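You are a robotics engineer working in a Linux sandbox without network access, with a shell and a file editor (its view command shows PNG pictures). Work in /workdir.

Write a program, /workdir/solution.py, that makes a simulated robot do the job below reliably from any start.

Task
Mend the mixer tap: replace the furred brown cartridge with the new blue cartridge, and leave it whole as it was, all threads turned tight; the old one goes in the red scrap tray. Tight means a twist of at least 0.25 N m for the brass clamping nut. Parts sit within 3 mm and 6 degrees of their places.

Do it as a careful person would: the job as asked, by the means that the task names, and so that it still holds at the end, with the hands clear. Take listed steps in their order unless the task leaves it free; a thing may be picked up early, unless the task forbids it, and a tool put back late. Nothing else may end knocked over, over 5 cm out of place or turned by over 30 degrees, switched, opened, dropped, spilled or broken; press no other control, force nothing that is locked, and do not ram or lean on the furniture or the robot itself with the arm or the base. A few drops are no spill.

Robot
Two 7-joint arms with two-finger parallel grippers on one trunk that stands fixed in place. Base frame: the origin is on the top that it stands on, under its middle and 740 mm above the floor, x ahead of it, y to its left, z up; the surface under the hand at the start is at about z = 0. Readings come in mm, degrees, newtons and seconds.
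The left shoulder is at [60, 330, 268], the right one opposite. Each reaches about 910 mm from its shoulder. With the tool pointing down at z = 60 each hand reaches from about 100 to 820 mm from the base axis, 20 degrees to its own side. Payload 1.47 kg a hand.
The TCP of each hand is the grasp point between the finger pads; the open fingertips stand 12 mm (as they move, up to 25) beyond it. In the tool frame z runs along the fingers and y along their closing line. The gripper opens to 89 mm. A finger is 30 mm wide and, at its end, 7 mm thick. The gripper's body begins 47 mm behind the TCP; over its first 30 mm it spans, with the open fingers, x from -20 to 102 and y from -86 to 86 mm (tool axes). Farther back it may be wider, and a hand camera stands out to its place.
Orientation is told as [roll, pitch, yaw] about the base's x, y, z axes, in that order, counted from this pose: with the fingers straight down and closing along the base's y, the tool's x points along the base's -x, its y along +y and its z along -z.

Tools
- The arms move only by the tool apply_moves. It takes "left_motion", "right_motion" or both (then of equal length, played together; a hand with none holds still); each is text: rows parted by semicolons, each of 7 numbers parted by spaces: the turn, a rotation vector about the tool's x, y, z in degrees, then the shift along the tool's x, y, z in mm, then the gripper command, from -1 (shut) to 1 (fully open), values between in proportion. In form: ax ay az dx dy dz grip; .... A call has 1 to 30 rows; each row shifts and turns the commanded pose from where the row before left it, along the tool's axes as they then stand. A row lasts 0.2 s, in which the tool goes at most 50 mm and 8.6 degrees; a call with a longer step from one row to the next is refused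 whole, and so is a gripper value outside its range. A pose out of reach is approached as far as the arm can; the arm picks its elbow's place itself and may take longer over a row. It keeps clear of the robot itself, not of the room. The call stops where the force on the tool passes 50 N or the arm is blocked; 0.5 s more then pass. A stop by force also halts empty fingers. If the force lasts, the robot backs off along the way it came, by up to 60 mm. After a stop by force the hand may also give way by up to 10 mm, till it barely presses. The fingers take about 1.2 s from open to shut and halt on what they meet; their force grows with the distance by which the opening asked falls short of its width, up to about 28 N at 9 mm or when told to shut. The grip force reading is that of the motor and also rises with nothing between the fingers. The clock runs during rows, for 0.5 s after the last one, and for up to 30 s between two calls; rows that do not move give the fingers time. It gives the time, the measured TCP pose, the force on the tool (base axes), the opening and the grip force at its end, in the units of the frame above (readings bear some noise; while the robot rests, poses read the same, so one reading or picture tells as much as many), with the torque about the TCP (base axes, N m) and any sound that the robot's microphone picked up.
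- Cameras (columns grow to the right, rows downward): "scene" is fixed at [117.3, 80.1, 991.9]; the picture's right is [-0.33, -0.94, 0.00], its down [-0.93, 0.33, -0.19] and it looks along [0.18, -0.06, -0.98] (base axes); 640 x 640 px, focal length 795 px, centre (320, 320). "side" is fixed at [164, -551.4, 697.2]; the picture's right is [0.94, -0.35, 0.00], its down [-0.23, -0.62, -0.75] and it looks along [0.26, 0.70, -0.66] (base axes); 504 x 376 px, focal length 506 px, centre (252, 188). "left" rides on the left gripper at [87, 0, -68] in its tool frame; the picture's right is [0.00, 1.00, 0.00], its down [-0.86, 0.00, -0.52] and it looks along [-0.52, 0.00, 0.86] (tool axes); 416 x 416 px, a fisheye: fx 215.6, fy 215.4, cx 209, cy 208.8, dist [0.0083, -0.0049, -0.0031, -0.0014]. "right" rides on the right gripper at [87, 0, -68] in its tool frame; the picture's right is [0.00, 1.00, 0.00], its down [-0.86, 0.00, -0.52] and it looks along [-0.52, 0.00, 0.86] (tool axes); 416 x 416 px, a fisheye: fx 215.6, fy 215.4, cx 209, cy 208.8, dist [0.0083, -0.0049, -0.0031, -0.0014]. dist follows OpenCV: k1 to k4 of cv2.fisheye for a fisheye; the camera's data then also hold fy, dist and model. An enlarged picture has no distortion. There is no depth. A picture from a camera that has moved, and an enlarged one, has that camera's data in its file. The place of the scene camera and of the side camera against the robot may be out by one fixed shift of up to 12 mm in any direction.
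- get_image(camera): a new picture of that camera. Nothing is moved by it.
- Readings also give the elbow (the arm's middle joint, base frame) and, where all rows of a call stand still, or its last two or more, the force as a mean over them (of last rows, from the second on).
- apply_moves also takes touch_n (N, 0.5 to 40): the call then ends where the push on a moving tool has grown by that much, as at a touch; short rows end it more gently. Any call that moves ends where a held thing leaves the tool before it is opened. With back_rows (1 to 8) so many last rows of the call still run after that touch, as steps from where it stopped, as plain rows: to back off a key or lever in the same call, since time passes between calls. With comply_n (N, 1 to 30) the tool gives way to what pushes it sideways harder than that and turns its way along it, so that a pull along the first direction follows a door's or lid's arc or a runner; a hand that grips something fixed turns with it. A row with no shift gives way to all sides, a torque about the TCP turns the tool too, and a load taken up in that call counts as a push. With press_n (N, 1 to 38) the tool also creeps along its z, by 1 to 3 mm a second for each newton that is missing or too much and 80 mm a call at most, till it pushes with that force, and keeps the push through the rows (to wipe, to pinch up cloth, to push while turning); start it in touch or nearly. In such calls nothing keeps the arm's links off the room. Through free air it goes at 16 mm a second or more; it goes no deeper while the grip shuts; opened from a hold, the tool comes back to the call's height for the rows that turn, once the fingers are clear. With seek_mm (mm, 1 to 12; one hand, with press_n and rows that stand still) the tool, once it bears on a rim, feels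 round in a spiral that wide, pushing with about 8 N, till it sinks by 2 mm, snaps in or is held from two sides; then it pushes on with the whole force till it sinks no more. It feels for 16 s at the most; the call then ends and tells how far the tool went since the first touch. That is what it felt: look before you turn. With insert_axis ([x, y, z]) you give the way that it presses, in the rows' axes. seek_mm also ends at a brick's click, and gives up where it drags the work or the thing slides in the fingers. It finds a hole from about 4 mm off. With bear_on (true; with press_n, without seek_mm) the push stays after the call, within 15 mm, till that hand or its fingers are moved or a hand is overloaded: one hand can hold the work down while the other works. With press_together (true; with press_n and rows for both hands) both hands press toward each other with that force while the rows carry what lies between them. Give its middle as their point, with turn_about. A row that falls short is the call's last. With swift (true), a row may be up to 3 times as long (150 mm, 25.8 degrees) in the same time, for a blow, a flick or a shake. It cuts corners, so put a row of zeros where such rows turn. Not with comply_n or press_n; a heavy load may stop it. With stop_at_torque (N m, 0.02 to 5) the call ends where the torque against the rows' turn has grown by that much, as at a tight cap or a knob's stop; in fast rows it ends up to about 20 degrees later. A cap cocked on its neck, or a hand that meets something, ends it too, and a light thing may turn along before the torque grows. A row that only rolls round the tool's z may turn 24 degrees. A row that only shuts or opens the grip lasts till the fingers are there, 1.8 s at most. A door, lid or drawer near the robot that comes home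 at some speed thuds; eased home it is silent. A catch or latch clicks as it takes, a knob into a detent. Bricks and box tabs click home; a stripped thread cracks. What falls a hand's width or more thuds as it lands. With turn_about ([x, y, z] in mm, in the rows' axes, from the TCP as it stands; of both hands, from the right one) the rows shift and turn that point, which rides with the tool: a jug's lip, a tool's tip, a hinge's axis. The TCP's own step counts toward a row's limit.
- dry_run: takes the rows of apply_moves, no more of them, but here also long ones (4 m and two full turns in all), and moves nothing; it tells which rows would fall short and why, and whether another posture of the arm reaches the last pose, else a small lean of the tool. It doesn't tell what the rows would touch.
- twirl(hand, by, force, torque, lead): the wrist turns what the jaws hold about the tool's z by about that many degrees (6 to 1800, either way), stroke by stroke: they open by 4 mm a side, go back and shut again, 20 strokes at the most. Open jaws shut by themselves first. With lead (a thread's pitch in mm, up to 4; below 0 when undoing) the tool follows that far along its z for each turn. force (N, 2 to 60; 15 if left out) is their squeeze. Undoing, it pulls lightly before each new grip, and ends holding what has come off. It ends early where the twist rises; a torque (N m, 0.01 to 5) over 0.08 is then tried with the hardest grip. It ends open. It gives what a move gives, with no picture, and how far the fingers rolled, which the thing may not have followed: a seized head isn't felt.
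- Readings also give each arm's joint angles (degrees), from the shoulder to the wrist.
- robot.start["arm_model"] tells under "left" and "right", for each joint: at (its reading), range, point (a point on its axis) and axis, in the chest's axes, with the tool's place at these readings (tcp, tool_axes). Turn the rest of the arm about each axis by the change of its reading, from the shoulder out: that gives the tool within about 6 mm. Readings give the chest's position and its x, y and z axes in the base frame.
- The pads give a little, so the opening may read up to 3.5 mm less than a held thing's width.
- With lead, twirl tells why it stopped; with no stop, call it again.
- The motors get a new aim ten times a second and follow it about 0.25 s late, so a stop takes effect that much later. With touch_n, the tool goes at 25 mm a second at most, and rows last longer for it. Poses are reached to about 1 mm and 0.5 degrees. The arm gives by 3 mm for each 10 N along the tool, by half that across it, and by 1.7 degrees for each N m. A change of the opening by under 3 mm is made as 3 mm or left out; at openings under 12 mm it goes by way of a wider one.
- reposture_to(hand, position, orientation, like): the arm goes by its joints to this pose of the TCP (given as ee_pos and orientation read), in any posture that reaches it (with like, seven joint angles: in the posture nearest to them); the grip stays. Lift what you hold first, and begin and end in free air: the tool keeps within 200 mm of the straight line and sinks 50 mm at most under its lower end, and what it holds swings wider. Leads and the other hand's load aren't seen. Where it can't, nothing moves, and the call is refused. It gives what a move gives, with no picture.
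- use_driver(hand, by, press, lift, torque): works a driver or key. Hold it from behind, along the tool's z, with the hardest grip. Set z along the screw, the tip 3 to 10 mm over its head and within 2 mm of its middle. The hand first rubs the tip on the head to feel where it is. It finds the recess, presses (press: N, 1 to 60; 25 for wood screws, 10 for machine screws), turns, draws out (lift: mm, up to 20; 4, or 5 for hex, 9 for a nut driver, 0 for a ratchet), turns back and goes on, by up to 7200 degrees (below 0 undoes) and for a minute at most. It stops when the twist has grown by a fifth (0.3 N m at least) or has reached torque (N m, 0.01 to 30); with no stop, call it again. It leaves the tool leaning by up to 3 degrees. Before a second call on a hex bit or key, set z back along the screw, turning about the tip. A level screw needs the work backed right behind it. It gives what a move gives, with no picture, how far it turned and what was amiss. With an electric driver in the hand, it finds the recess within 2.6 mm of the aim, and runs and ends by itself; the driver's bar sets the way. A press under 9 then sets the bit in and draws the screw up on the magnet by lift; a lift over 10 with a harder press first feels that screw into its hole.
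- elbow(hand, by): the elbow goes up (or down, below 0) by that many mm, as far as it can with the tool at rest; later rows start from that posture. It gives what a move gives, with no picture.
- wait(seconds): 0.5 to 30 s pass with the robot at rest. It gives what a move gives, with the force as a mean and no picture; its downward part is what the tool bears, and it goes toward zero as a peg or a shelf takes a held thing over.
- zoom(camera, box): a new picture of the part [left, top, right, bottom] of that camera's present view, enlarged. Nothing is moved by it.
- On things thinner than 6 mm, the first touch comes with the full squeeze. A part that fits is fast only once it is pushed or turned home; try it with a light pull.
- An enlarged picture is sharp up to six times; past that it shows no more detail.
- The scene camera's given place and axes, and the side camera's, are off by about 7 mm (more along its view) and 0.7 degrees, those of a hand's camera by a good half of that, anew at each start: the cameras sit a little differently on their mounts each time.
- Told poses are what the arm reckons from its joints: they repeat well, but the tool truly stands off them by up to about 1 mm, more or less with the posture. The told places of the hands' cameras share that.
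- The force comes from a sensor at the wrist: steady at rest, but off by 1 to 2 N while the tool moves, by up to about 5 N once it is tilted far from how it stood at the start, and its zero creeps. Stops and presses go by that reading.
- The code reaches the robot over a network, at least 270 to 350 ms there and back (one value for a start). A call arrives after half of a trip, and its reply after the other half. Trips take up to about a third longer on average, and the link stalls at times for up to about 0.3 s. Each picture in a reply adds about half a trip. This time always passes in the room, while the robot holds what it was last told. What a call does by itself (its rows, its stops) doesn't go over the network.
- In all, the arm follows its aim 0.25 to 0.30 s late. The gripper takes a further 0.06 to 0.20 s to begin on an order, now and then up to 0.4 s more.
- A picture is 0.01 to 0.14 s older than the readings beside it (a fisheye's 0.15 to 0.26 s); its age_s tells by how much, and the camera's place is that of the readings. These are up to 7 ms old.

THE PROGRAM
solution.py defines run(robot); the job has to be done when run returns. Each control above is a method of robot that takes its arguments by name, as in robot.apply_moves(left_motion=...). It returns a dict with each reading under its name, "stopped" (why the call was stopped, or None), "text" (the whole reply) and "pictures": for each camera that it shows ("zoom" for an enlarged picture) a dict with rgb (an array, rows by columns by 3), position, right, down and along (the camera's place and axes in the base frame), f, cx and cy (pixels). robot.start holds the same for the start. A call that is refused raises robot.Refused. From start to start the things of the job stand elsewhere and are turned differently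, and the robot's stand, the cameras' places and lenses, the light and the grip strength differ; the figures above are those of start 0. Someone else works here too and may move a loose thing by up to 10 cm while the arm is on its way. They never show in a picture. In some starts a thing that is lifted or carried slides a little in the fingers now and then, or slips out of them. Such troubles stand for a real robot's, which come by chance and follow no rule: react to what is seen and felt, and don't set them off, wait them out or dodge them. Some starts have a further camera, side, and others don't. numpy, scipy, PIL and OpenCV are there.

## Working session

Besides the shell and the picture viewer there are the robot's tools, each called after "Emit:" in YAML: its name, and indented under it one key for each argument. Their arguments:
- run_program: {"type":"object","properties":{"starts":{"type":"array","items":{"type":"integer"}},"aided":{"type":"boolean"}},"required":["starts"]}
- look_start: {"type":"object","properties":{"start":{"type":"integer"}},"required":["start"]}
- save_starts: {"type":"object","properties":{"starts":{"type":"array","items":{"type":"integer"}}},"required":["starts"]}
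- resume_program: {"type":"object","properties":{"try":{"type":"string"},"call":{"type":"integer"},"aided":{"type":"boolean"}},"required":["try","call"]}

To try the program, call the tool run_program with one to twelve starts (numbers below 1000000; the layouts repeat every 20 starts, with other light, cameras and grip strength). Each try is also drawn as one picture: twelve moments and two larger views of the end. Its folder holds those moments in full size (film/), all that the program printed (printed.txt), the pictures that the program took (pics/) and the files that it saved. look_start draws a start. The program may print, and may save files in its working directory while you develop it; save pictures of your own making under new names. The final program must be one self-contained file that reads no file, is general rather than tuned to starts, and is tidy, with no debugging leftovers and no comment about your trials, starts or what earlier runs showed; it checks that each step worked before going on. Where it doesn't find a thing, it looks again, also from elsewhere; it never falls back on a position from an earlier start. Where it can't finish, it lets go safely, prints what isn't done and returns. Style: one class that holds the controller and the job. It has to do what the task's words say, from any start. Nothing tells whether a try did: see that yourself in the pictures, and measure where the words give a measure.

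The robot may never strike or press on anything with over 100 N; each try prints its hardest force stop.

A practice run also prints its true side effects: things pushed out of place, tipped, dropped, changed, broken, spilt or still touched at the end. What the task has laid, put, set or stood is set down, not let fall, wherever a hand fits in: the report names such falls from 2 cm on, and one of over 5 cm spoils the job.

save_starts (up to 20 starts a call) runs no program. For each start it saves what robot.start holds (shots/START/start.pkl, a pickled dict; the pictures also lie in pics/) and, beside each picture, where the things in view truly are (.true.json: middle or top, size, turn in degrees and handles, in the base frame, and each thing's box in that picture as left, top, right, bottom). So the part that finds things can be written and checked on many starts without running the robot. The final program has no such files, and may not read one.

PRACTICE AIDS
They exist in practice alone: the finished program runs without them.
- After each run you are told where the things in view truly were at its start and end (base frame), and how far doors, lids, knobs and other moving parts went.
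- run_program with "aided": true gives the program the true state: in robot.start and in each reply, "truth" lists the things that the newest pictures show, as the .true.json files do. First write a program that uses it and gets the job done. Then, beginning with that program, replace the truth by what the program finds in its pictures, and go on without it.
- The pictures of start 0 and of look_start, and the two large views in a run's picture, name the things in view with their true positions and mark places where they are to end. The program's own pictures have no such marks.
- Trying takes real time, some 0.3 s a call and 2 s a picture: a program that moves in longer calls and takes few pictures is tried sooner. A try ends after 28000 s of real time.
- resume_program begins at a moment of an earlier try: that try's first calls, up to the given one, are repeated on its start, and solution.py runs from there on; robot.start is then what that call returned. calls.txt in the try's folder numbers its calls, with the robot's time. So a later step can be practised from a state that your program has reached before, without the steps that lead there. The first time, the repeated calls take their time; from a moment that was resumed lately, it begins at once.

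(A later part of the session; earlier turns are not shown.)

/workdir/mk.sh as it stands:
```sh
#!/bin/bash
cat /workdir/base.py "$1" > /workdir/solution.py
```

```bash
cd /workdir/src; sed -n 1,400p b_class.py
```

```text
# ---------------------------------------------------------------- the job

OPEN = 89
TOOL = np.diag([-1.0, 1.0, -1.0, 1.0])
SHOULDER = np.array([60.0, 330.0])
RIGHT_REST = np.array([250.0, -420.0, 420.0])
LOOKOUTS = np.array([(370, 110, 340, 0, 0, 0), (300, -60, 340, 0, 0, 90), (320, 380, 340, 0, 0, 90)], float)
TIGHT = 0.45


class TapMender:
    """Controls the robot and does the job.

    A LookupError means that a try failed and is to be made anew; a RuntimeError that the job can't go on."""

    def __init__(self, robot):
        self.robot = robot
        self.rng = np.random.default_rng(0)
        self.reading = robot.start
        self.seen = np.array([*self.reading['left_ee_pos'], *self.reading['left_orientation']])
        self.aim = self.seen.copy()
        self.gap = OPEN
        self.lens = None
        self.mend = np.eye(4)
        self.lookouts = []
        self.bare = self.ground = np.zeros(GRID.shape[:2], np.float32)
        self.board = None
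        self.tap = None
        self.tray = None
        self.stack = dict.fromkeys(('old', *COVERS), 0)
        self.places = {}
        self.held = None
        self.grasp = None
        self.nut_yaw = 0.0

    # ------------------------------------------------------------ moving

    def rows(self, start, end, count):
        frames = [frame(stance) for stance in np.linspace(start, end, count + 1)]
        steps = [TOOL @ inv(a) @ b @ TOOL for a, b in zip(frames, frames[1:])]
        return [[*Rotation.from_matrix(step[:3, :3]).as_rotvec(degrees=True), *step[:3, 3]] for step in steps]

    @staticmethod
    def motion(rows, gap):
        return '; '.join(' '.join(f'{value:.4f}' for value in (*row, 2 * gap / OPEN - 1)) for row in rows)

    def play(self, rows, end, **options):
        """Runs rows that lead to a stance and follows where the arm's aim then is; gives why they stopped."""
        reply = self.reading = self.robot.apply_moves(left_motion=self.motion(rows, self.gap), **options)
        self.seen = np.array([*reply['left_ee_pos'], *reply['left_orientation']])
        middle = (self.aim[5] + end[5]) / 2
        self.seen[5] = middle + (self.seen[5] - middle + 180) % 360 - 180
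        error = self.seen - end
        gain = np.where(np.abs(error) > (1.2, 1.2, 1.2, 0.8, 0.8, 0.8), 1.0, (0.35, 0.35, 0.35, 0.2, 0.2, 0.2))
        if norm(reply['left_force']) > 4 and not reply['stopped']:
            gain[:3] = 0
        if reply['stopped'] or 'press_n' in options:
            gain[2] = 1
        self.aim = end + gain * error
        if self.held:
            self.check_held()
        return reply['stopped']

    def check_held(self):
        """Raises a LookupError if the held part is gone from the fingers."""
        if 'left the tool' in (self.reading['stopped'] or ''):
            self.reading = {**self.robot.wait(seconds=1.5), 'stopped': self.reading['stopped']}
        if self.reading['left_finger_gap'] < 3:
            name = self.let_loose()
            self.move(raised(self.aim, 30), step=15)
            raise LookupError(f'the {PARTS[name].title} slipped out of the fingers')

    def move(self, to, step=40.0, **options):
        """Goes straight to a stance in rows of some length; gives why it was stopped."""
        while True:
            span = to - self.aim
            count = int(max(norm(span[:3]) / step, np.abs(span[3:]).sum() / 8.3)) + 1
            now = min(count, 30)
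            end = self.aim + span * now / count
            stopped = self.play(self.rows(self.aim, end, now), end, **options)
            if stopped and 'left the tool' in stopped:
                continue
            if stopped or now == count:
                return stopped

    def spin(self, by, rise=0.0, step=15.0, **options):
        """Turns the hand about its own axis, counter-clockwise seen from above."""
        count = int(np.ceil(abs(by) / step))
        return self.play([[0, 0, -by / count, 0, 0, -rise / count]] * count, self.aim + [0, 0, rise, 0, 0, by], **options)

    def jaws(self, gap):
        self.gap = gap
        self.play([[0] * 6], self.aim)

    def press(self, force):
        """Pushes along the hand's axis; tells whether something was heard to snap home."""
        self.play([[0] * 6] * 8, self.aim, press_n=force)
        return 'snap' in self.reading['text']

    def swept(self, stance, gap=None):
        """Points of the hand, and of what it holds, at a stance."""
        points = hand_points(int(self.reading['left_finger_gap']) if gap is None else gap)
        if self.held:
            points = np.concatenate([points, place(self.grasp, PARTS[self.held].shape.points[::9])])
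        return place(frame(stance), points)

    def route(self, to):
        """Stances that lead up, over everything on the way and down to a stance."""
        relief = np.maximum(self.relief(), 75)
        way = np.linspace(self.aim, to, 30)
        height = 20 + max(stance[2] - headroom(self.swept(stance), relief) for stance in way)
        stances = [self.aim, raised(self.aim, max(height - self.aim[2], 0)), raised(to, max(height - to[2], 0)), to]
        return [b for a, b in zip(stances, stances[1:]) if np.abs(b - a).max() > 0.5]

    def reaches(self, to, *further):
        """Whether the arm can follow the route to a stance and go on from there."""
        stances = [self.aim, *self.route(to), *further]
        rows = [row for a, b in zip(stances, stances[1:])
                for row in self.rows(a, b, 3 + int(abs(b[5] - a[5]) / 30))]
        return not rows or 'fall short' not in self.robot.dry_run(left_motion=self.motion(rows, self.gap))['text']

    def travel(self, to, gap=None):
        """Follows the route to a stance, gently when loaded; an empty hand takes on a new opening on the way."""
        for stance in self.route(to):
            upward = norm(stance[:2] - self.aim[:2]) < 5 and stance[2] > self.aim[2]
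            if gap is not None and not upward:
                self.gap = gap
            if self.move(stance, step=(14 if upward else 25) if self.held else 40):
                raise LookupError('the hand met something on its way')
        if gap is not None and abs(self.reading['left_finger_gap'] - gap) > 4:
            self.jaws(gap)

    def get_ready(self):
        """Takes the right arm out of the way and gives the left one a posture with room for its wrist."""
        right = frame([*self.reading['right_ee_pos'], *self.reading['right_orientation']]) @ TOOL
        way = place(inv(right), RIGHT_REST)
        count = int(norm(way) / 45) + 1
        self.robot.apply_moves(right_motion=self.motion([[0, 0, 0, *way / count]] * count, OPEN))
        self.move(np.array([*self.aim[:2], 420, 0, 0, 0]))
        if self.reading['left_joint angles'][0] < 20:
            self.reading = self.robot.reposture_to(hand='left', position=[360, 260, 420], orientation=[0, 0, 0],
                                                   like=[65, -42, -30, 115, -20, 100, -140])
            self.aim = np.array([*self.reading['left_ee_pos'], *self.reading['left_orientation']])

    # ------------------------------------------------------------ what is where

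    def things(self, without=None):
        """The (shape, placement) of the tap, the tray and the loose parts, as far as they are known."""
        things = [(PARTS[name].shape, at) for name, at in self.places.items() if name != without]
        if self.tap is not None:
            things.append((tap_shape(tuple(self.stack.items())), self.tap))
        if self.tray is not None:
            things.append((TRAY, self.tray))
        return things

    def relief(self, without=None, ground=None):
        """The height of whatever stands on each map cell."""
        layers = [heights(shape, at) for shape, at in self.things(without)]
        return np.max([self.ground if ground is None else ground, *layers], 0)

    def stack_top(self):
        return tap_shape(tuple(self.stack.items())).hull[:, 2].max()

    def over_tap(self, at):
        x, y, z = place(inv(self.tap), at[:3, 3])
        return np.hypot(x, y) < 35 and z > 60

    def let_loose(self):
        """Notes that the held part now lies about where the hand has it."""
        name, self.held = self.held, None
        self.places[name] = frame(self.seen) @ self.grasp
        return name

    def free_spots(self):
        """Places on the board with the most room round them."""
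        taken = (self.relief() > BOARD_TOP + 1) | ~self.board | (norm(GRID - SHOULDER, axis=2) < 255)
        room = np.minimum(distance_transform_edt(~taken) * CELL, 65)
        return peaks(room - 0.04 * norm(GRID - self.tap[:2, 3], axis=2), 45, 15, 8)

    # ------------------------------------------------------------ looking

    def look(self):
        picture = self.robot.get_image(camera='left')['pictures']['left']
        self.lens = make_view(picture)
        self.lens.mount = inv(frame(self.seen)) @ self.lens.at
        return make_view(picture, self.mend)

    def look_closely(self, point, radius):
        """An enlarged view of what lies round a point."""
        self.lens.at = frame(self.seen) @ self.lens.mount @ self.mend
        half = np.clip(self.lens.focal[0] * np.arctan(radius / norm(point - self.lens.at[:3, 3])), 35, 130)
        centre = np.clip(project(self.lens, point), half + 1, self.lens.size - half - 1)
        box = [int(value) for value in (*(centre - half), *(centre + half))]
        return make_view(self.robot.zoom(camera='left', box=box)['pictures']['zoom'], self.mend)

    def stand_over(self, spot, name=None, yaw=None, aside=0, apart=False):
        """Brings the hand over a spot so that its camera has a free sight of it.

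        With aside the hand stands that far beyond the spot; with apart it looks from another side than now."""
        relief, sight = self.relief(), self.relief(without=name)
        wish = np.clip(self.aim[5] if yaw is None else yaw, 15, 285)
        options = []
        for turn in range(15, 300, 15):
            for beyond in (aside, 85 - aside):
                stance = np.array([*place(pose(spot, yaw=turn), [beyond, 0, 0])[:2], spot[2] + 100, 0, 0, turn])
                stance = raised(stance, max(20 - headroom(self.swept(stance), np.maximum(relief, 75)), 0))
                eye = (frame(stance) @ self.lens.mount)[:3, 3]
                blocked = headroom(np.linspace(spot, eye, 40)[5:], sight) < 0
                same_side = apart and abs((turn - self.aim[5] + 180) % 360 - 180) < 70
                cost = stance[2] + 0.1 * abs(turn - wish) + 200 * blocked + 400 * same_side + 25 * (beyond != aside)
                options.append((cost, stance))
        for _, stance in sorted(options, key=lambda option: option[0])[:24]:
            if self.reaches(stance):
                self.travel(stance, None if self.held else OPEN)
                return True
        return False

    def spot_tap(self):
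        """Finds the tap roughly, from the first lookout that shows it."""
        shape = tap_shape(tuple(self.stack.items()))
        for stance in LOOKOUTS:
            self.travel(stance)
            view = self.look()
            guesses = [pose([*stance[:2], 0], yaw=yaw) for yaw in range(0, 360, 12)]
            guesses = sweep(shape, guesses, view, lattice((200, 260, 0), 7), 7)[:4]
            worth, at = best_fits(shape, guesses, [view], leeway((5, 5, 8), (0, 0, 4)))[0]
            if worth > 0.35:
                self.tap = pose([*at[:2, 3], 0], yaw=yaw_of(at))
                return
        raise RuntimeError('the tap was not found')

    def tap_stance(self, turn=0.0, height=225.0):
        """The stance over the tap; at no turn the camera is on the side of the spout."""
        return stance_of(self.tap @ pose([0, 0, height], yaw=180 + turn))

    def calibrate(self):
        """Finds how the camera truly sits on the hand, from views of the tap's cap from five sides."""
        cap = PARTS['cap']
        middle = np.array([0, 0, cap.seat + 10.0])
        for _ in range(3):
            sights = []
            for x, z, *turns in ((0, 225, 0, 0, 0), (0, 225, 0, 0, 100), (0, 225, 0, 0, 200),
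                                 (0, 235, 0, -20, 200), (40, 260, 15, 0, 100)):
                self.travel(np.array([self.tap[0, 3] + x, self.tap[1, 3], z, *turns]))
                view = self.look_closely(place(self.tap, middle), 36)
                guess = self.tap @ pose([0, 0, cap.seat])
                guess = sweep(cap.shape, [guess], view, lattice((22, 22, 0), 1.2), 1.2)[0]
                at = fit(cap.shape, guess, [view], leeway((2, 2, 3), (0, 0, 0)))[1]
                sights.append((view.at @ inv(self.mend), place(inv(view.at) @ at, [0, 0, 10])))

            def misses(x):
                errors = [place(inv(told @ frame(x[:6])), x[6:] + middle) - seen for told, seen in sights]
                errors = [e - 0.7 * unit(seen) * (e @ unit(seen)) for e, (_, seen) in zip(errors, sights)]
                return np.r_[np.concatenate(errors) / 0.15, x[:3] / 6, x[3:6] / 0.4, x[8] / 0.5]

            result = least_squares(misses, np.r_[np.zeros(6), self.tap[:3, 3]], loss='soft_l1', f_scale=3)
            self.mend, self.tap = frame(result.x[:6]), pose(result.x[6:], yaw=yaw_of(self.tap))
            if np.abs(result.fun[:15]).max() < 5:
                return
        raise RuntimeError('the hand camera could not be calibrated')

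    def survey(self):
        """Maps the board and what stands about it, and keeps the views for telling later what has changed."""
        for stance in LOOKOUTS:
            self.travel(stance)
            self.lookouts.append((stance, self.look()))
        maps = []
        for _, view in self.lookouts:
            pixels, shows = level_pixels(view, BOARD_TOP / 2)
            rough = norm(view.tone - cv2.GaussianBlur(view.tone, (0, 0), 3), axis=2)
            maps.append((sample(view.tint, pixels), sample(rough, pixels) < 0.06, shows))

        def plain(near):
            """The cells that some view shows smooth and in the usual colour of the given ones."""
            return np.any([shows & smooth & (norm(tint - np.median(tint[near & shows], 0), axis=2) < 0.04)
                           for tint, smooth, shows in maps if np.any(near & shows)], 0)

        at, sides = largest_box(plain(within(self.tap, (190, 400)) & ~within(self.tap, (220, 180))))
        self.board = within(at, sides + 6)
        table = plain(within(at, sides + 160) & ~within(at, sides + 30)) | within(at, sides + 16)
        self.bare = BOARD_TOP * self.board.astype(np.float32)
        for centre, radius in (((0, 0), 62), (SHOULDER, 75), (SHOULDER * [1, -1], 75)):
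            self.bare[norm(GRID - centre, axis=2) < radius] = 110
        self.ground = self.bare
        self.tray = next(filter(lambda at: at is not None, (self.tray_in(view) for _, view in self.lookouts)), None)
        if self.tray is not None:
            table |= within(self.tray, TRAY.size[:2] + 50)
        shown = np.any([shows for *_, shows in maps], 0)
        clutter = cv2.morphologyEx((shown & ~table).astype(np.uint8), cv2.MORPH_OPEN, np.ones((21, 21)))
        clutter = (cv2.morphologyEx(clutter, cv2.MORPH_CLOSE, np.ones((21, 61))) > 0) & ~self.board
        self.ground = np.maximum(self.bare, self.clutter_heights(clutter, maps[0][0]))

    @staticmethod
    def clutter_heights(clutter, tint):
        """A safe guess at heights: coloured patches are heaps of cloth, pale ones stand up and lean back."""
        cloth = cv2.morphologyEx((norm(tint - GREY, axis=2) > 0.25).astype(np.uint8), cv2.MORPH_OPEN, np.ones((21, 21)))
        cloth = distance_transform_edt(1 - cloth) * CELL < 40
        heap = np.minimum(1.5 * CELL * distance_transform_edt(clutter), 90)
        depth = np.cumsum(clutter & ~cloth & (GRID[..., 0] > 300), 0) * CELL
        return np.maximum(heap, np.minimum(1.8 * depth, 280) * clutter).astype(np.float32)

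    def tray_in(self, view):
        """The tray's placement, if a wide view shows the whole of it."""
        pixels, shows = level_pixels(view, BOARD_TOP + 25)
        red, blue = np.moveaxis(sample(view.tint, pixels) - RED, 2, 0)
        at, sides = largest_box(shows & (red > -0.4) & (np.abs(blue) < 0.25))
        if np.abs(sides - TRAY.size[:2]).max() > 20:
            return None
        return pose([0, 0, min(self.bare[within(at, sides - 20)].max(), BOARD_TOP)]) @ at

    def find_tray(self):
        """Measures the tray from straight above it."""
        lookouts = list(LOOKOUTS)
        for _ in range(8):
            last = self.tray
            if last is None or not self.stand_over(last[:3, 3] + [0, 0, 50], aside=85):
                if not lookouts:
                    break
                self.travel(lookouts.pop(0))
            self.tray = self.tray_in(self.look())
            if last is not None and self.tray is not None and norm(self.tray[:2, 3] - last[:2, 3]) < 25:
                return
        if self.tray is None:
            raise LookupError('the tray was not found')

    def measure_tap(self):
        """Measures the tap from where the hand is over it; gives the view."""
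        shape = tap_shape(tuple(self.stack.items()))
        others = [(PARTS[name].shape, at) for name, at in self.places.items() if self.over_tap(at)]
        if self.held:
            others.append((PARTS[self.held].shape, frame(self.seen) @ self.grasp))
        view = self.look_closely(place(self.tap, [0, 0, 0.6 * self.stack_top() + 25]), 62)
        worth, at = fit(shape, self.tap, [view], leeway((1.5, 1.5, 0), (0, 0, 1)), others)
        if worth < 0.35:
            guesses = [self.tap @ pose(yaw=yaw) for yaw in range(-24, 25, 6)]
            guesses = sweep(shape, guesses, view, lattice((40, 40, 0), 2), 2)[:3]
            worth, at = best_fits(shape, [at, *guesses], [view], leeway((2, 2, 0), (0, 0, 3)), others)[0]
        if worth < 0.25:
            self.spot_tap()
            raise LookupError('the tap was not where it had been')
        self.tap = at
        return view

    def find_on_tap(self, name):
        """The placement of a part that sits somewhere on the tap's stem, or None."""
        part = PARTS[name]
        self.travel(self.tap_stance(), OPEN)
        views = [self.measure_tap()]
        others = [(tap_shape(tuple(self.stack.items())), self.tap)]
        turns = np.arange(0, part.period, 15)
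        seats = [self.tap @ pose([0, 0, part.seat], yaw=turn) for turn in turns]
        seats = sweep(part.shape, seats, views[0], np.zeros((1, 3)), 2, others)[:4]
        worth, at = best_fits(part.shape, seats, views, leeway((0.4, 0.4, 2), (0.5, 0.5, 5 * (len(turns) > 1))), others)[0]
        if worth > 0.85 * part.clarity:
            return at
        span = (self.stack_top() - part.seat) / 2
        tilts = [np.eye(4)] + [pose(yaw=side) @ pose(pitch=13) @ pose(yaw=-side) for side in range(0, 360, 60)]
        guesses = [self.tap @ pose([0, 0, part.seat + span]) @ tilt @ pose(yaw=turn) for tilt in tilts for turn in turns]
        guesses = sweep(part.shape, guesses, views[0], lattice((6, 6, span + 4), 2), 2)[:6]
        self.travel(self.tap_stance(90))
        views.append(self.look_closely(place(self.tap, [0, 0, part.seat + span + part.shape.middle[2]]), 62))
        worth, at = best_fits(part.shape, [at, *guesses], views, leeway((2, 2, 3), (4, 4, 5 * (len(turns) > 1))), others)[0]
        return at if worth > 0.6 * part.clarity and has_tint(part, at, views[0]) else None

    def examine(self, name, spot, yaw=180.0):
        """Looks for a part near a spot, in each way that it can lie; gives the edges' strength and its placement."""
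        part, shape = PARTS[name], PARTS[name].shape
        relief = self.relief(without=name)
        around = relief[cells(spot + lattice((20, 20, 0), 10)[:, :2])]
        levels, counts = np.unique(np.minimum(np.round(around / 2) * 2, 40), return_counts=True)
        floors = levels[np.argsort(-counts)[:2]]
        centre = np.array([*spot, floors[0] + shape.size.min() / 2])
        if not self.stand_over(centre, name, stance_of(pose(yaw=yaw + 180))[5]):
            return 0.0, None
        view = self.look_closely(centre, norm(shape.size) / 2 + 35)
        guesses = []
        for rest in part.rests:
            lying = pose()
            lying[:3, :3] = Rotation.align_vectors([0, 0, 1], rest)[0].as_matrix()
            lying[:3, 3] = -np.array([*place(lying, shape.middle)[:2], place(lying, shape.hull)[:, 2].min()])
            turns = yaw + np.arange(0, part.period if rest[:2] == (0, 0) else 360, 15)
            tries = [pose([*spot, floor], yaw=turn) @ lying for floor in floors for turn in turns]
            guesses += sweep(shape, tries, view, lattice((39, 39, 0), 3), 3)[:4]
        others = [(other, at) for other, at in self.things(without=name) if norm(at[:2, 3] - spot) < 150]
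        found = best_fits(shape, guesses, [view], leeway((2, 2, 1), (3, 3, 5)), others)
        found = [(worth, at) for worth, at in found if has_tint(part, at, view)]
        if not found or found[0][0] < 0.45 * part.clarity:
            return 0.0, None
        views = [view]
        centre = place(found[0][1], shape.middle)
        if self.stand_over(centre, name, apart=True):
            views.append(self.look_closely(centre, norm(shape.size) / 2 + 8))
        found = best_fits(shape, [at for _, at in found[:8]], views, leeway((2, 2, 3), (5, 5, 5)), others)
        worth, at = fit(shape, found[0][1], views, leeway((1, 1, 1), (3, 3, 3)), others)
        return worth, self.settled(shape, at, relief)

    @staticmethod
    def settled(shape, at, relief):
```

```bash
cd /workdir/src; sed -n 400,800p b_class.py
```

```text
    def settled(shape, at, relief):
        """A placement without the small errors that would have it hover, sink in or stand askew on a level floor."""
        corners = place(at, shape.hull)
        floor = np.median(relief[cells(corners[corners[:, 2] < corners[:, 2].min() + 3])])
        if abs(corners[:, 2].min() - floor) > 3:
            return at
        if tilt_of(at) < 5:
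            at = pose(at[:3, 3], yaw=yaw_of(at))
        return pose([0, 0, floor - place(at, shape.hull)[:, 2].min()]) @ at

    def leads(self, name, view, before, anywhere):
        """Spots of a part's colour that have changed since the survey and, unless anywhere, are no known thing."""
        likeness = np.exp(-norm(view.tint - PARTS[name].tint, axis=2) ** 2 / 0.3 ** 2)
        if name == 'new':
            score = likeness
        else:
            tone = view.tone - np.median(view.tone - before.tone, (0, 1))
            near = np.ones((3, 3))
            change = np.maximum(tone - cv2.dilate(before.tone, near), cv2.erode(before.tone, near) - tone).max(2)
            score = np.clip(change / 0.25 - 0.3, 0, 1) * (likeness + 0.2)
        if not anywhere:
            score = score * (1 - covered_by(view, [(PARTS[other].shape, at) for other, at in self.places.items()]))
        score = score * (1 - covered_by(view, [(PARTS['dome'].shape, self.tap @ pose([0, 0, z])) for z in (82, 135)]
                                        + [(PARTS['lever'].shape, self.tap @ pose([0, 0, PARTS['lever'].seat]))]))
        pixels, shows = level_pixels(view, BOARD_TOP + 12)
        return peaks(cv2.GaussianBlur(sample(score.astype(np.float32), pixels) * shows, (0, 0), 4), 45, 0.08, 4)

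    def search(self, name):
        """Looks for a part from every lookout, first where nothing else is known to be."""
        good = 0.65 * PARTS[name].clarity
        best, tried = (0.0, None), []
        for anywhere in (False, True):
            for stance, before in self.lookouts:
                self.travel(stance, OPEN)
                for spot in self.leads(name, self.look(), before, anywhere):
                    if all(norm(spot - other) > 20 for other in tried):
                        tried.append(spot)
                        best = max(best, self.examine(name, spot), key=lambda item: item[0])
                        if best[0] > good:
                            return best[1]
            at = self.find_on_tap(name) if not anywhere and name not in self.stack else None
            if at is not None:
                return at
        if best[0] < 0.75 * good:
            raise LookupError(f'the {PARTS[name].title} was not found')
        return best[1]

    def find(self, name):
        """Where a loose part is now: it is looked for where it was last, then everywhere."""
        part, at = PARTS[name], self.places.get(name)
        if at is not None and self.over_tap(at):
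            at = self.find_on_tap(name)
        elif at is not None:
            worth, at = self.examine(name, place(at, part.shape.middle)[:2], yaw_of(at))
            at = at if worth > 0.65 * part.clarity else None
        self.places.pop(name, None)
        self.places[name] = self.search(name) if at is None else at
        return self.places[name]

    def measure_grasp(self):
        """Measures how the held part sits in the fingers."""
        part, hand = PARTS[self.held], frame(self.seen)
        shape, expected = part.shape, hand @ self.grasp
        pivot = place(expected, [0, 0, shape.middle[2]])
        view = self.look_closely(pivot, max(shape.size[1:]) / 2 + 13)
        others = [(pads(round(self.reading['left_finger_gap'])), hand)]
        keyed = part.period == 360
        guesses = [nudge(expected, hand[:3, 3] - 10 * hand[:3, 2], np.r_[0, 0, 0, swing * hand[:3, 1]]) @ pose(yaw=turn)
                   for swing in range(-40, 41, 8) for turn in (range(-24, 25, 8) if keyed else [0])]
        guesses = sweep(shape, guesses, view, lattice((9, 0, 18), 1.5) @ hand[:3, :3].T, 1.5, others)[:3]
        freedom = np.vstack([leeway((1.5, 0.4, 3), (0.5, 3, 0), hand), leeway((0, 0, 0), (0, 0, 6 * keyed), expected)])
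        worth, at = best_fits(shape, [expected, *guesses], [view], freedom, others)[0]
        worth, at = fit(shape, at, [view], 0.4 * freedom, others)
        if worth > 0.55 * part.clarity:
            self.grasp = inv(hand) @ at
        return worth > 0.55 * part.clarity

    # ------------------------------------------------------------ handling

    def choose_grip(self, name, at):
        """A grip that is free and in reach, as (part in hand, width, whether it is the plain one)."""
        part = PARTS[name]
        turns = sorted(np.arange(-180, 180, 60 if name == 'nut' else 15), key=abs)
        if name == 'lever':
            turns = [turn for turn in turns if abs(np.sin(np.radians(turn))) < 0.55]
        plain = [(plain_grip(part, turn), part.width) for turn in turns] if tilt_of(at) < 25 else []
        for ground in (self.ground, self.bare):
            free, crowded = self.relief(name, ground), self.relief(ground=ground)
            for is_plain in (True, False):
                asked = []
                for grasp, width in plain if is_plain else other_grips(part, at, self.rng):
                    stance, before = stance_of(at @ inv(grasp)), stance_of(at @ inv(grasp) @ pose([0, 0, 35]))
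                    if (len(asked) > 40 or any(np.abs(stance - other)[3:].max() < 12 for other in asked)
                            or headroom(self.swept(stance, opening(width)), free) < 0.8
                            or headroom(self.swept(before, opening(width)), crowded) < 0.8):
                        continue
                    asked.append(stance)
                    if self.reaches(before, stance):
                        return grasp, width, is_plain
        raise LookupError(f'the hand can\'t get at the {part.title}')

    def pick_up(self, name):
        """Finds a part, grips it and frees it; tells whether it is held in the plain grip."""
        at = self.find(name)
        grasp, width, is_plain = self.choose_grip(name, at)
        stance, before = stance_of(at @ inv(grasp)), stance_of(at @ inv(grasp) @ pose([0, 0, 35]))
        self.travel(before, opening(width))
        self.move(stance, step=5, touch_n=5)
        if norm(self.aim[:3] - stance[:3]) < 4:
            self.jaws(0)
        if self.gap or abs(self.reading['left_finger_gap'] - width) > 4.5:
            self.jaws(opening(width))
            self.move(before, step=15)
            raise LookupError(f'the fingers missed the {PARTS[name].title}')
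        self.held, self.grasp = name, grasp
        del self.places[name]
        if name == 'nut' and self.over_tap(at):
            self.unscrew(PARTS['nut'].seat + THREAD - place(inv(self.tap), at[:3, 3])[2])
        elif self.move(raised(self.aim, 10), step=2):
            self.let_go()
            raise LookupError(f'the {PARTS[name].title} would not come up')
        return is_plain

    def let_go(self):
        """Opens the fingers and draws them back off the part."""
        self.let_loose()
        self.jaws(min(opening(self.reading['left_finger_gap']), OPEN))
        self.move(stance_of(frame(self.aim) @ pose([0, 0, 35])), step=12)

    def landing(self, spots):
        """A free and reachable stance that has the held part just on the floor at one of the spots."""
        part, width = PARTS[self.held], self.reading['left_finger_gap']
        lean = best_lean(part, self.grasp, width)[1]
        relief, asked = self.relief(), 0
        for spot in spots:
            floor = relief[cells(spot)]
            for yaw in sorted([self.aim[5], *range(15, 300, 15)], key=lambda yaw: abs(yaw - self.aim[5])):
                stance = np.array([0, 0, 0, *lean, yaw])
                stance[:2] = spot - place(frame(stance) @ self.grasp, part.shape.middle)[:2]
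                stance[2] = floor - self.swept(stance, opening(width))[:, 2].min()
                points = self.swept(stance, opening(width))
                if headroom(points, np.where(relief > floor + 1, relief + 8, 0)) < -0.5 or asked > 60:
                    continue
                asked += 1
                if self.reaches(raised(stance, 20), stance):
                    return spot, stance
        raise LookupError(f'there is no room to set the {part.title} down')

    def set_down(self, spots):
        """Sets the held part down by touch at one of the spots, as near to upright as the grip allows."""
        spot, stance = self.landing(spots)
        self.travel(raised(stance, 95))
        measured = self.measure_grasp()
        spot, stance = self.landing([spot, *spots])
        self.travel(raised(stance, 20 if measured else 50))
        self.move(raised(stance, -15), step=3, touch_n=3)
        self.let_go()

    def fetch(self, name):
        """Gets a part into the plain grip, moving it and standing it up first if need be."""
        for _ in range(7):
            if self.pick_up(name):
                return
            self.set_down(self.free_spots())
        raise LookupError(f'the {PARTS[name].title} could not be stood up')

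    def regrip(self, by):
        """Lets go of the nut, turns the hand by a whole number of its flats and takes it again."""
        name, self.held = self.held, None
        to = np.array([*self.tap[:2, 3], self.seen[2], 0, 0, self.aim[5] + by])
        self.jaws(62)
        self.spin(by, step=20)
        self.move(to)
        rest = self.twist()
        self.held = name
        self.jaws(0)
        return rest

    def twist(self, count=1):
        """The torque about the upright."""
        readings = [self.reading] + [self.robot.wait(seconds=0.5) for _ in range(count - 1)]
        return float(np.median([reading['left_ft_torque'][2] for reading in readings]))

    def unscrew(self, depth):
        """Turns the gripped nut out of some depth of thread, and on until a light pull takes it up."""
        left = 360 * depth / PITCH + 120 if depth > -1.5 else 0
        if depth > THREAD - 1:
            self.spin(12, step=3)
        for _ in range(9):
            if left <= 0:
                if not self.move(raised(self.aim, 5), step=0.7, touch_n=7):
                    return
                left = 240
            if self.aim[5] > 180:
                self.regrip(-60 * int((self.aim[5] + 15) / 60))
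            by = min(max(left, 30), 305 - self.aim[5])
            self.spin(by, rise=by * PITCH / 360)
            left -= by
        self.let_go()
        raise LookupError('the nut would not come off')

    def screw_tight(self):
        """Runs the nut down its thread and pulls it tight."""
        rest, turned = 0.0, 0.0
        for _ in range(10):
            if self.aim[5] < 60:
                rest = self.regrip(60 * int((310 - self.aim[5]) / 60))
            start = self.aim[5]
            near_seat = turned + start > 360 * THREAD / PITCH - 90
            stopped = self.spin(10 - start, step=10 if near_seat else 13, press_n=4, stop_at_torque=0.35)
            for step in range(16 if stopped else 0):
                twist = self.twist(5) - rest
                if twist > TIGHT:
                    return
                if step > 5 and twist < 0.12:
                    break
                self.spin(-1.5)
            turned += start - self.aim[5]
        self.let_go()
        raise LookupError('the nut did not come tight')

    def seat_stance(self, name, height):
        """The stance that holds the part on the tap's axis, turned as it belongs, with its foot at a height."""
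        part = PARTS[name]
        yaw, wish = (self.nut_yaw + 17, 280) if name == 'nut' else (0, self.tap_stance()[5])
        stances = [stance_of(self.tap @ pose([0, 0, height], yaw=yaw + turn) @ inv(self.grasp))
                   for turn in np.arange(0, 360, part.period)]
        return min(stances, key=lambda stance: abs(stance[5] - wish))

    def enter(self, name):
        """Lowers the held part onto the tap by touch, measuring anew whenever it lands on a rim."""
        part, top = PARTS[name], self.stack_top()
        for aside in ((0, 0), (0, 0), (0.9, 0), (-0.9, 0), (0, 0.9), (0, -0.9)):
            self.travel(self.seat_stance(name, top + 40))
            measured = self.measure_grasp()
            offset = place(self.grasp, [0, 0, part.tips]) - [0, 0, -fingertip(part.width)]
            if not measured or tilt_of(self.grasp) > 15 or norm(offset) > 9:
                raise LookupError(f'the {part.title} sits badly in the fingers')
            self.measure_tap()
            shift = np.array([*aside, 0, 0, 0, 0])
            seated = self.seat_stance(name, part.seat) + shift
            for height in (top + 14, top + 5):
                self.move(self.seat_stance(name, height) + shift, step=12)
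            self.move(raised(seated, -4), step=3, touch_n=4)
            if self.aim[2] < seated[2] + part.entry:
                return
            self.move(raised(self.aim, 6), step=3)
        raise LookupError(f'the {part.title} would not go on')

    def poke(self, name):
        """Pushes a snap fit home with the fingertips on its top."""
        part = PARTS[name]
        on_top = self.tap_stance(height=part.seat + part.shape.size[2] + fingertip(part.poke))
        self.travel(raised(on_top, 12), part.poke)
        self.move(raised(on_top, -12), step=3, touch_n=4)
        self.press(32)
        self.move(raised(on_top, 35), step=12)

    def misfit(self, name):
        """How far a part just let go of stands above its seat; without end if it is askew or not there."""
        part, at = PARTS[name], self.find_on_tap(name)
        if at is None:
            return np.inf
        self.places[name] = at
        at = inv(self.tap) @ at
        askew = tilt_of(at) > 4.5 or norm(at[:2, 3]) > 2.5 or (part.period == 360 and abs(yaw_of(at)) > 5.5)
        return np.inf if askew else at[2, 3] - part.seat

    # ------------------------------------------------------------ steps

    def take_off(self, name):
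        """Takes a cover off the tap and parks it on the board."""
        self.unseat(name)
        self.fetch(name)
        self.set_down(self.free_spots())

    def unseat(self, name):
        if name in self.stack:
            self.places[name] = self.tap @ pose([0, 0, PARTS[name].seat], yaw=self.stack.pop(name))
            if name == 'nut':
                self.nut_yaw = yaw_of(inv(self.tap) @ self.find('nut'))

    def scrap(self, name):
        """Sees to it that the old cartridge ends up in the tray."""
        if name in self.stack or not self.in_tray(name):
            self.unseat(name)
            self.fetch(name)
            self.find_tray()
            self.set_down([place(self.tray, [x, 0, 0])[:2] for x in (0, 15, -15)])
            if not self.in_tray(name):
                raise LookupError(f'the {PARTS[name].title} is not in the tray')

    def in_tray(self, name):
        self.find_tray()
        x, y, z = place(inv(self.tray) @ self.find(name), PARTS[name].shape.middle)
        return abs(x) < 42 and abs(y) < 32 and z < 55

    def put_on(self, name):
        """Fits a part to the tap and checks that it is home."""
        part = PARTS[name]
        self.fetch(name)
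        self.enter(name)
        if name == 'nut':
            self.screw_tight()
        snapped = name != 'nut' and self.press(part.press)
        self.let_go()
        high = self.misfit(name)
        if part.poke is not None and high < part.entry and (not snapped or high > 1.5):
            self.poke(name)
            high = self.misfit(name)
        if high > 1.6:
            raise LookupError(f'the {part.title} is not home')
        self.stack[name] = round(yaw_of(inv(self.tap) @ self.places.pop(name))) % 60 if name == 'nut' else 0

    def empty_hand(self):
        """Puts down whatever is still held, on the board if it can."""
        if self.held:
            try:
                self.set_down(self.free_spots())
            except (LookupError, self.robot.Refused):
                if self.held:
                    self.move(raised(self.aim, -250), step=5, touch_n=3)
                    self.let_go()

    def persist(self, step, name):
        """Repeats a step until it has worked."""
        for _ in range(7):
            try:
                self.empty_hand()
                return step(name)
            except (LookupError, self.robot.Refused) as trouble:
                print(f'Trying again: {trouble}.')
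        raise RuntimeError('it went wrong too often')

    def run(self):
        steps = ([('find the new cartridge', self.find, 'new')]
                 + [(f'take off the {PARTS[name].title}', self.take_off, name) for name in COVERS]
                 + [('put the old cartridge in the tray', self.scrap, 'old')]
                 + [(f'fit the {PARTS[name].title}', self.put_on, name) for name in ('new', *COVERS[::-1])]
                 + [('check the tray', self.scrap, 'old')])
        try:
            self.get_ready()
            self.spot_tap()
            self.calibrate()
            self.survey()
            while steps:
                self.persist(*steps[0][1:])
                steps.pop(0)
            print('The tap is mended and the old cartridge is in the tray.')
        except (RuntimeError, LookupError, self.robot.Refused) as trouble:
            print(f'Stopped: {trouble}. Not done: {"; ".join(words for words, *_ in steps)}.')
        try:
            self.empty_hand()
            self.move(raised(self.aim, max(300 - self.aim[2], 0)))
        except (LookupError, self.robot.Refused) as trouble:
            print(f'The hand could not be drawn clear: {trouble}.')


def run(robot):
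    TapMender(robot).run()
```

```bash
cd /workdir/src; cat mk.sh dev_wrap.py m_test1.py ed.py dd.py; ls; ls ../runs
```

```text
#!/bin/sh
cd /workdir/src; cat a_geometry.py b_class.py > core.py
if [ "$1" = final ]; then cp core.py ../solution.py; else cat core.py dev_wrap.py $1 > ../solution.py; fi
python -c "import ast;ast.parse(open('/workdir/solution.py').read())"


# ================= development wrapper =================
import pickle, time, traceback
np.set_printoptions(suppress=True, precision=1, linewidth=250)
KEY = dict(cap='lever cap', lever='tap lever', ring='ring', dome='dome', nut='nut', old='brown', new='blue', tray='tray', body='tap body')


class Spy:
    def __init__(self, robot):
        self.r = robot; self.start = robot.start; self.Refused = robot.Refused
        self.truth = {}; self.n = 0; self.shots = []; self.owner = None; self.tags = []; self.out = open('log.txt', 'w'); self.calls = []
        self.take(robot.start)

    def take(self, r):
        for t in r.get('truth', []):
            if 'centre' in t:
                for n, key in KEY.items():
                    if key in t['name']: self.truth[n] = dict(t, n=self.n)

    def say(self, *a):
        print('%4d' % self.n, '  ' * len(self.tags), *a, file=self.out, flush=True)

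    def __getattr__(self, name):
        def call(**k):
            self.n += 1
            r = getattr(self.r, name)(**k); self.take(r); o = self.owner
            self.calls.append((self.n, name, k, {a: v for a, v in r.items() if a not in ('pictures', 'truth')}, list(self.tags)))
            for cam, p in (r.get('pictures') or {}).items():
                f = '%04d_%s.jpg' % (self.n, '_'.join(self.tags[-2:]))
                f = f[:-4] + '.png'; cv2.imwrite(f, p['rgb'][..., ::-1])
                self.shots.append(dict(file=f, n=self.n, tags=list(self.tags), cam={a: v for a, v in p.items() if a != 'rgb'}, seen=o.seen.copy(), gap=o.reading['left_finger_gap'],
                                       truth=dict(self.truth), held=o.held, grasp=o.grasp, mend=o.mend, tap=o.tap, stack=dict(o.stack), places=dict(o.places), tray=o.tray))
            if name == 'apply_moves':
                heard = [x for x in r['text'].split('\n') if x.startswith('heard') or 'out of reach' in x]
                opts = {a: v for a, v in k.items() if 'motion' not in a}
                if heard or r['stopped'] or opts:
                    self.say('.', opts, r['left_ee_pos'], r['left_orientation'], 'F', r['left_force'], 'Tz', r['left_ft_torque'][2], 'gap', r['left_finger_gap'], (r['stopped'] or '').split('): ')[-1][:40], heard or '')
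            return r
        return call


def true_error(spy, name, at):
    t = spy.truth.get(name)
    if t is None: return ''
    c = place(at, PARTS[name].shape.middle); p = PARTS[name]
    yaw = (yaw_of(at) - (t['yaw'] - 90) + p.period / 2) % p.period - p.period / 2 if p.period > 15 and t['tilt'] < 30 else 0
    return 'at %s tilt %.0f | ERR %s yaw %.0f truetilt %s age %d' % (c, tilt_of(at), c - t['centre'], yaw, t['tilt'], spy.n - t['n'])


def traced(name, after=None):
    def method(self, *a, **k):
        spy = self.robot; label = a[0] if a and isinstance(a[0], str) else (self.held or '')
        spy.tags.append(name + (('-' + label) if label else '')); t = time.process_time()
        if after is None: spy.say(name, label, 't', self.reading['t'])
        try:
            r = getattr(TapMender, name)(self, *a, **k)
            if after: spy.say(name, label, after(self, r, *a), '(%.1fs)' % (time.process_time() - t))
            return r
        except Exception as e:
            spy.say('!!', name, label, repr(e)); raise
        finally:
            spy.tags.pop()
    return method


_fit = fit
WORTH = [0]
def fit(*a, **k):
    r = _fit(*a, **k); WORTH[0] = r[0]; return r
_best = best_fits
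def best_fits(*a, **k):
    r = _best(*a, **k); WORTH[0] = r[0][0]; return r


def tap_error(s):
    t = s.robot.truth.get('body')
    if t is None: return ''
    return '%s yaw %.1f | true %s %s' % (s.tap[:3, 3], yaw_of(s.tap), t['centre'], t['yaw'])


class Dev(TapMender):
    for _n in ('take_off', 'scrap', 'put_on', 'set_down', 'search', 'enter', 'poke', 'unscrew', 'screw_tight'): locals()[_n] = traced(_n)
    spot_tap = traced('spot_tap', lambda s, r: 'w %.2f %s' % (WORTH[0], tap_error(s)))
    calibrate = traced('calibrate', lambda s, r: '%s %s' % (s.mend[:3, 3], tap_error(s)))
    survey = traced('survey', lambda s, r: (np.savez_compressed('maps.npz', ground=s.ground, board=s.board), 'tray', None if s.tray is None else s.tray[:3, 3], s.robot.truth.get('tray', {}).get('centre'))[1:])
    find_tray = traced('find_tray', lambda s, r: (s.tray[:3, 3], round(yaw_of(s.tray)), s.robot.truth.get('tray', {}).get('centre'), s.robot.truth.get('tray', {}).get('yaw')))
    measure_tap = traced('measure_tap', lambda s, r: 'w %.2f %s' % (WORTH[0], tap_error(s)))
    find_on_tap = traced('find_on_tap', lambda s, r, n: 'w %.2f ' % WORTH[0] + ('NONE' if r is None else 'rel %s ' % (inv(s.tap) @ r)[:3, 3] + true_error(s.robot, n, r)))
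    examine = traced('examine', lambda s, r, n, spot, *a: 'spot %s w %.2f ' % (spot, r[0]) + ('NONE true %s %s' % (s.robot.truth.get(n, {}).get('centre'), s.robot.truth.get(n, {}).get('tilt')) if r[1] is None else true_error(s.robot, n, r[1])))
    measure_grasp = traced('measure_grasp', lambda s, r: '%s w %.2f rel %s tilt %.1f yaw %.0f ' % (r, WORTH[0], s.grasp[:3, 3], tilt_of(s.grasp), yaw_of(s.grasp)) + true_error(s.robot, s.held, frame(s.seen) @ s.grasp))
    choose_grip = traced('choose_grip', lambda s, r, n, at: 'plain %s width %s stance %s' % (r[2], r[1], stance_of(at @ inv(r[0]))) + ('' if r[2] else ' lean %s' % (best_lean(PARTS[n], r[0], r[1]),)))
    landing = traced('landing', lambda s, r, *a: r[1])
    misfit = traced('misfit', lambda s, r, n: '%.1f true %s' % (r, s.robot.truth.get(n, {}).get('foot_top_z')))
    twist = traced('twist', lambda s, r, *a: '%.2f yaw %.1f' % (r, s.seen[5]))


def run(robot):
    spy = Spy(robot); job = spy.owner = Dev(spy)
    try:
        MAIN(job)
    except Exception:
        spy.say(traceback.format_exc()); print(traceback.format_exc()[-600:])
    finally:
        spy.say('END t', job.reading['t'], 'cpu', round(time.process_time()))
        pickle.dump((spy.calls, spy.shots), open('log.pkl', 'wb'))


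def MAIN(job):
    job.run()

X0 = {0: 374.3, 1: 381.5, 2: 369.7, 3: 397.5, 4: 314.2, 6: 306.3, 8: 360.7, 9: 375.2, 10: 321.7, 11: 351.8, 13: 366.6, 19: 383.0}
PLAN = {0: 'S1', 1: 'S2', 2: 'S3', 3: ['cap', 'lever'], 4: ['new', 'lever'], 6: ['lever', 'dome'], 8: ['cap', 'nut'], 9: ['ring', 'nut'], 10: ['cap', 'dome'], 11: ['lever', 'nut'], 19: ['new', 'cap', 'lever'], 13: ['lever', 'dome']}
_best_lean = best_lean
FLIP = [False]
def best_lean(part, grasp, width):
    if not FLIP[0]: return _best_lean(part, grasp, width)
    F = pose(roll=180)
    return _best_lean(SimpleNamespace(shape=SimpleNamespace(hull=place(F, part.shape.hull), middle=place(F, part.shape.middle)), lean=12), grasp @ F, width)


def tumble(job, name, rng):
    spy = job.robot
    def invert(name):
        FLIP[0] = True
        try: job.pick_up(name); job.set_down(job.free_spots())
        finally: FLIP[0] = False
    def drop(name):
        job.fetch(name); spy.say('== FETCHED', name)
        spot = job.free_spots()[0]
        for yaw in (135, 180, 90, 225, 45):
            st = np.array([*spot, 0, 0, rng.uniform(35, 70), yaw]); st[2] = 10 + rng.uniform(50, 90) - job.swept(st)[:, 2].min()
            if headroom(job.swept(st, 89), job.relief()) > 10 and job.reaches(st): break
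        job.travel(st); job.let_loose(); job.jaws(89); spy.wait(seconds=2); spy.say('== DROPPED', name, spy.truth[name]['centre'], spy.truth[name]['tilt'])
    if name not in ('new', 'ring'):
        for k in range(2): job.persist(invert, name); spy.say('== INVERT', name, spy.truth[name]['centre'], spy.truth[name]['tilt'])
    else: job.persist(drop, name)
    job.persist(drop, name)
    job.persist(job.take_off, name); spy.say('== PARKED', name, spy.truth[name]['centre'], spy.truth[name]['tilt'])


def offsets(job, name, mode):
    part = PARTS[name]; job.fetch(name); top = job.stack_top(); spy = job.robot
    for aside in ((1.3, 0), (0, -1.3), (-1.3, 0), (0, 2.2), (-2.2, 0)):
        job.travel(job.seat_stance(name, top + 25)); job.measure_grasp(); job.measure_tap()
        shift = np.array([*aside, 0, 0, 0, 0]); seated = job.seat_stance(name, part.seat) + shift
        job.move(job.seat_stance(name, top + 5) + shift, step=12); e = job.seen[:2] - seated[:2] + aside
        job.move(raised(seated, -4), step=3, touch_n=4); h = [job.aim[2] - seated[2]]
        if h[0] > part.entry:
            if mode == 'S1': job.play([[0] * 6] * 5, job.aim, press_n=8)
            if mode == 'S2': job.play([[0] * 6] * 5, job.aim, press_n=6, comply_n=2)
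            if mode == 'S3': job.move(raised(seated, -4), step=1.5, touch_n=12)
            h.append(job.aim[2] - seated[2]); F = job.reading['left_force']
            if h[1] < h[0] - 3 and h[1] > part.entry: job.move(raised(job.aim, -h[1] - 4), step=3, touch_n=4); h.append(job.aim[2] - seated[2])
            h = (np.array(h), F, 'moved', job.seen[:2] - seated[:2], 'ori', job.seen[3:] - seated[3:], 'tilt', spy.truth[name]['tilt'])
        spy.say('== OFFSET', mode, name, e, h)
        job.move(raised(job.aim, 8), step=3)
    job.set_down(job.free_spots())


def MAIN(job):
    plan = PLAN[min(X0, key=lambda s: abs(X0[s] - job.aim[0]))]; rng = np.random.default_rng(int(job.aim[0] * 10))
    job.get_ready(); job.spot_tap(); job.calibrate(); job.survey(); job.find('new')
    for name in ('new', *COVERS, 'old'):
        if not plan: break
        job.unseat(name)
        try:
            if isinstance(plan, str):
                if name != 'new': job.persist(lambda n: offsets(job, n, plan), name)
            elif name in plan: plan.remove(name); tumble(job, name, rng)
            elif name != 'new': job.persist(job.take_off, name)
        except RuntimeError: print('GAVE UP', name)
    job.move(raised(job.aim, 100))
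def sub(path, *pairs):
    s=open(path).read()
    for a,b in zip(pairs[::2],pairs[1::2]):
        assert s.count(a)==1,(s.count(a),a)
        s=s.replace(a,b)
    open(path,'w').write(s)
import sys,pickle,glob,time; sys.path.insert(0,'/workdir')
from tools_mont import mont
from core import *
np.set_printoptions(suppress=True,precision=1,linewidth=220)
_c={}
def load(d):
    if d not in _c: _c[d]=pickle.load(open(d+'/log.pkl','rb'))
    return _c[d]
def shots(d,tag=''): return [s for s in load(d)[1] if s['tags'] and s['tags'][-1].startswith(tag)]
def shot(d,n): return [s for s in load(d)[1] if s['n']==n][0]
def view(d,s):
    p=dict(s['cam']); p['rgb']=cv2.imread(d+'/'+s['file'])[...,::-1].copy(); v=make_view(p,s['mend']); v.bgr=p['rgb'][...,::-1].copy(); return v
def draw(v,items,scale=1,others=()):
    im=cv2.resize(v.bgr,None,fx=scale,fy=scale,interpolation=cv2.INTER_CUBIC)
    for sh,at in items:
        P,S=outline(sh,at,v,others)
        for u in project(v,P): cv2.circle(im,tuple(int(round(q*16)) for q in (u+0.5)*scale-0.5),12,(255,0,255),-1,cv2.LINE_AA,4)
    return im
def runs(p): return sorted(glob.glob('/workdir/runs/'+p))
a_geometry.py
b_class.py
core.py
dd.py
dev_wrap.py
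ed.py
m_test1.py
mk.sh
o1.py
o2.py
o3.py
o4.py
o5.py
o6.py
o7.py
o8.py
o9.py
002_start0
003_start0
004_start0
005_start0
006_start0
007_start0
008_start0
009_start0
010_start0
011_start0
012_start0
013_start0
014_start1
015_start1
015_start2
015_start3
015_start4
016_start10
016_start11
016_start12
016_start13
016_start14
016_start15
016_start2
016_start5
016_start6
016_start7
016_start8
016_start9
017_start7
018_start7
019_start5
019_start7
020_start0
020_start1
020_start10
020_start11
020_start13
020_start19
020_start2
020_start3
020_start4
020_start6
020_start8
020_start9
```

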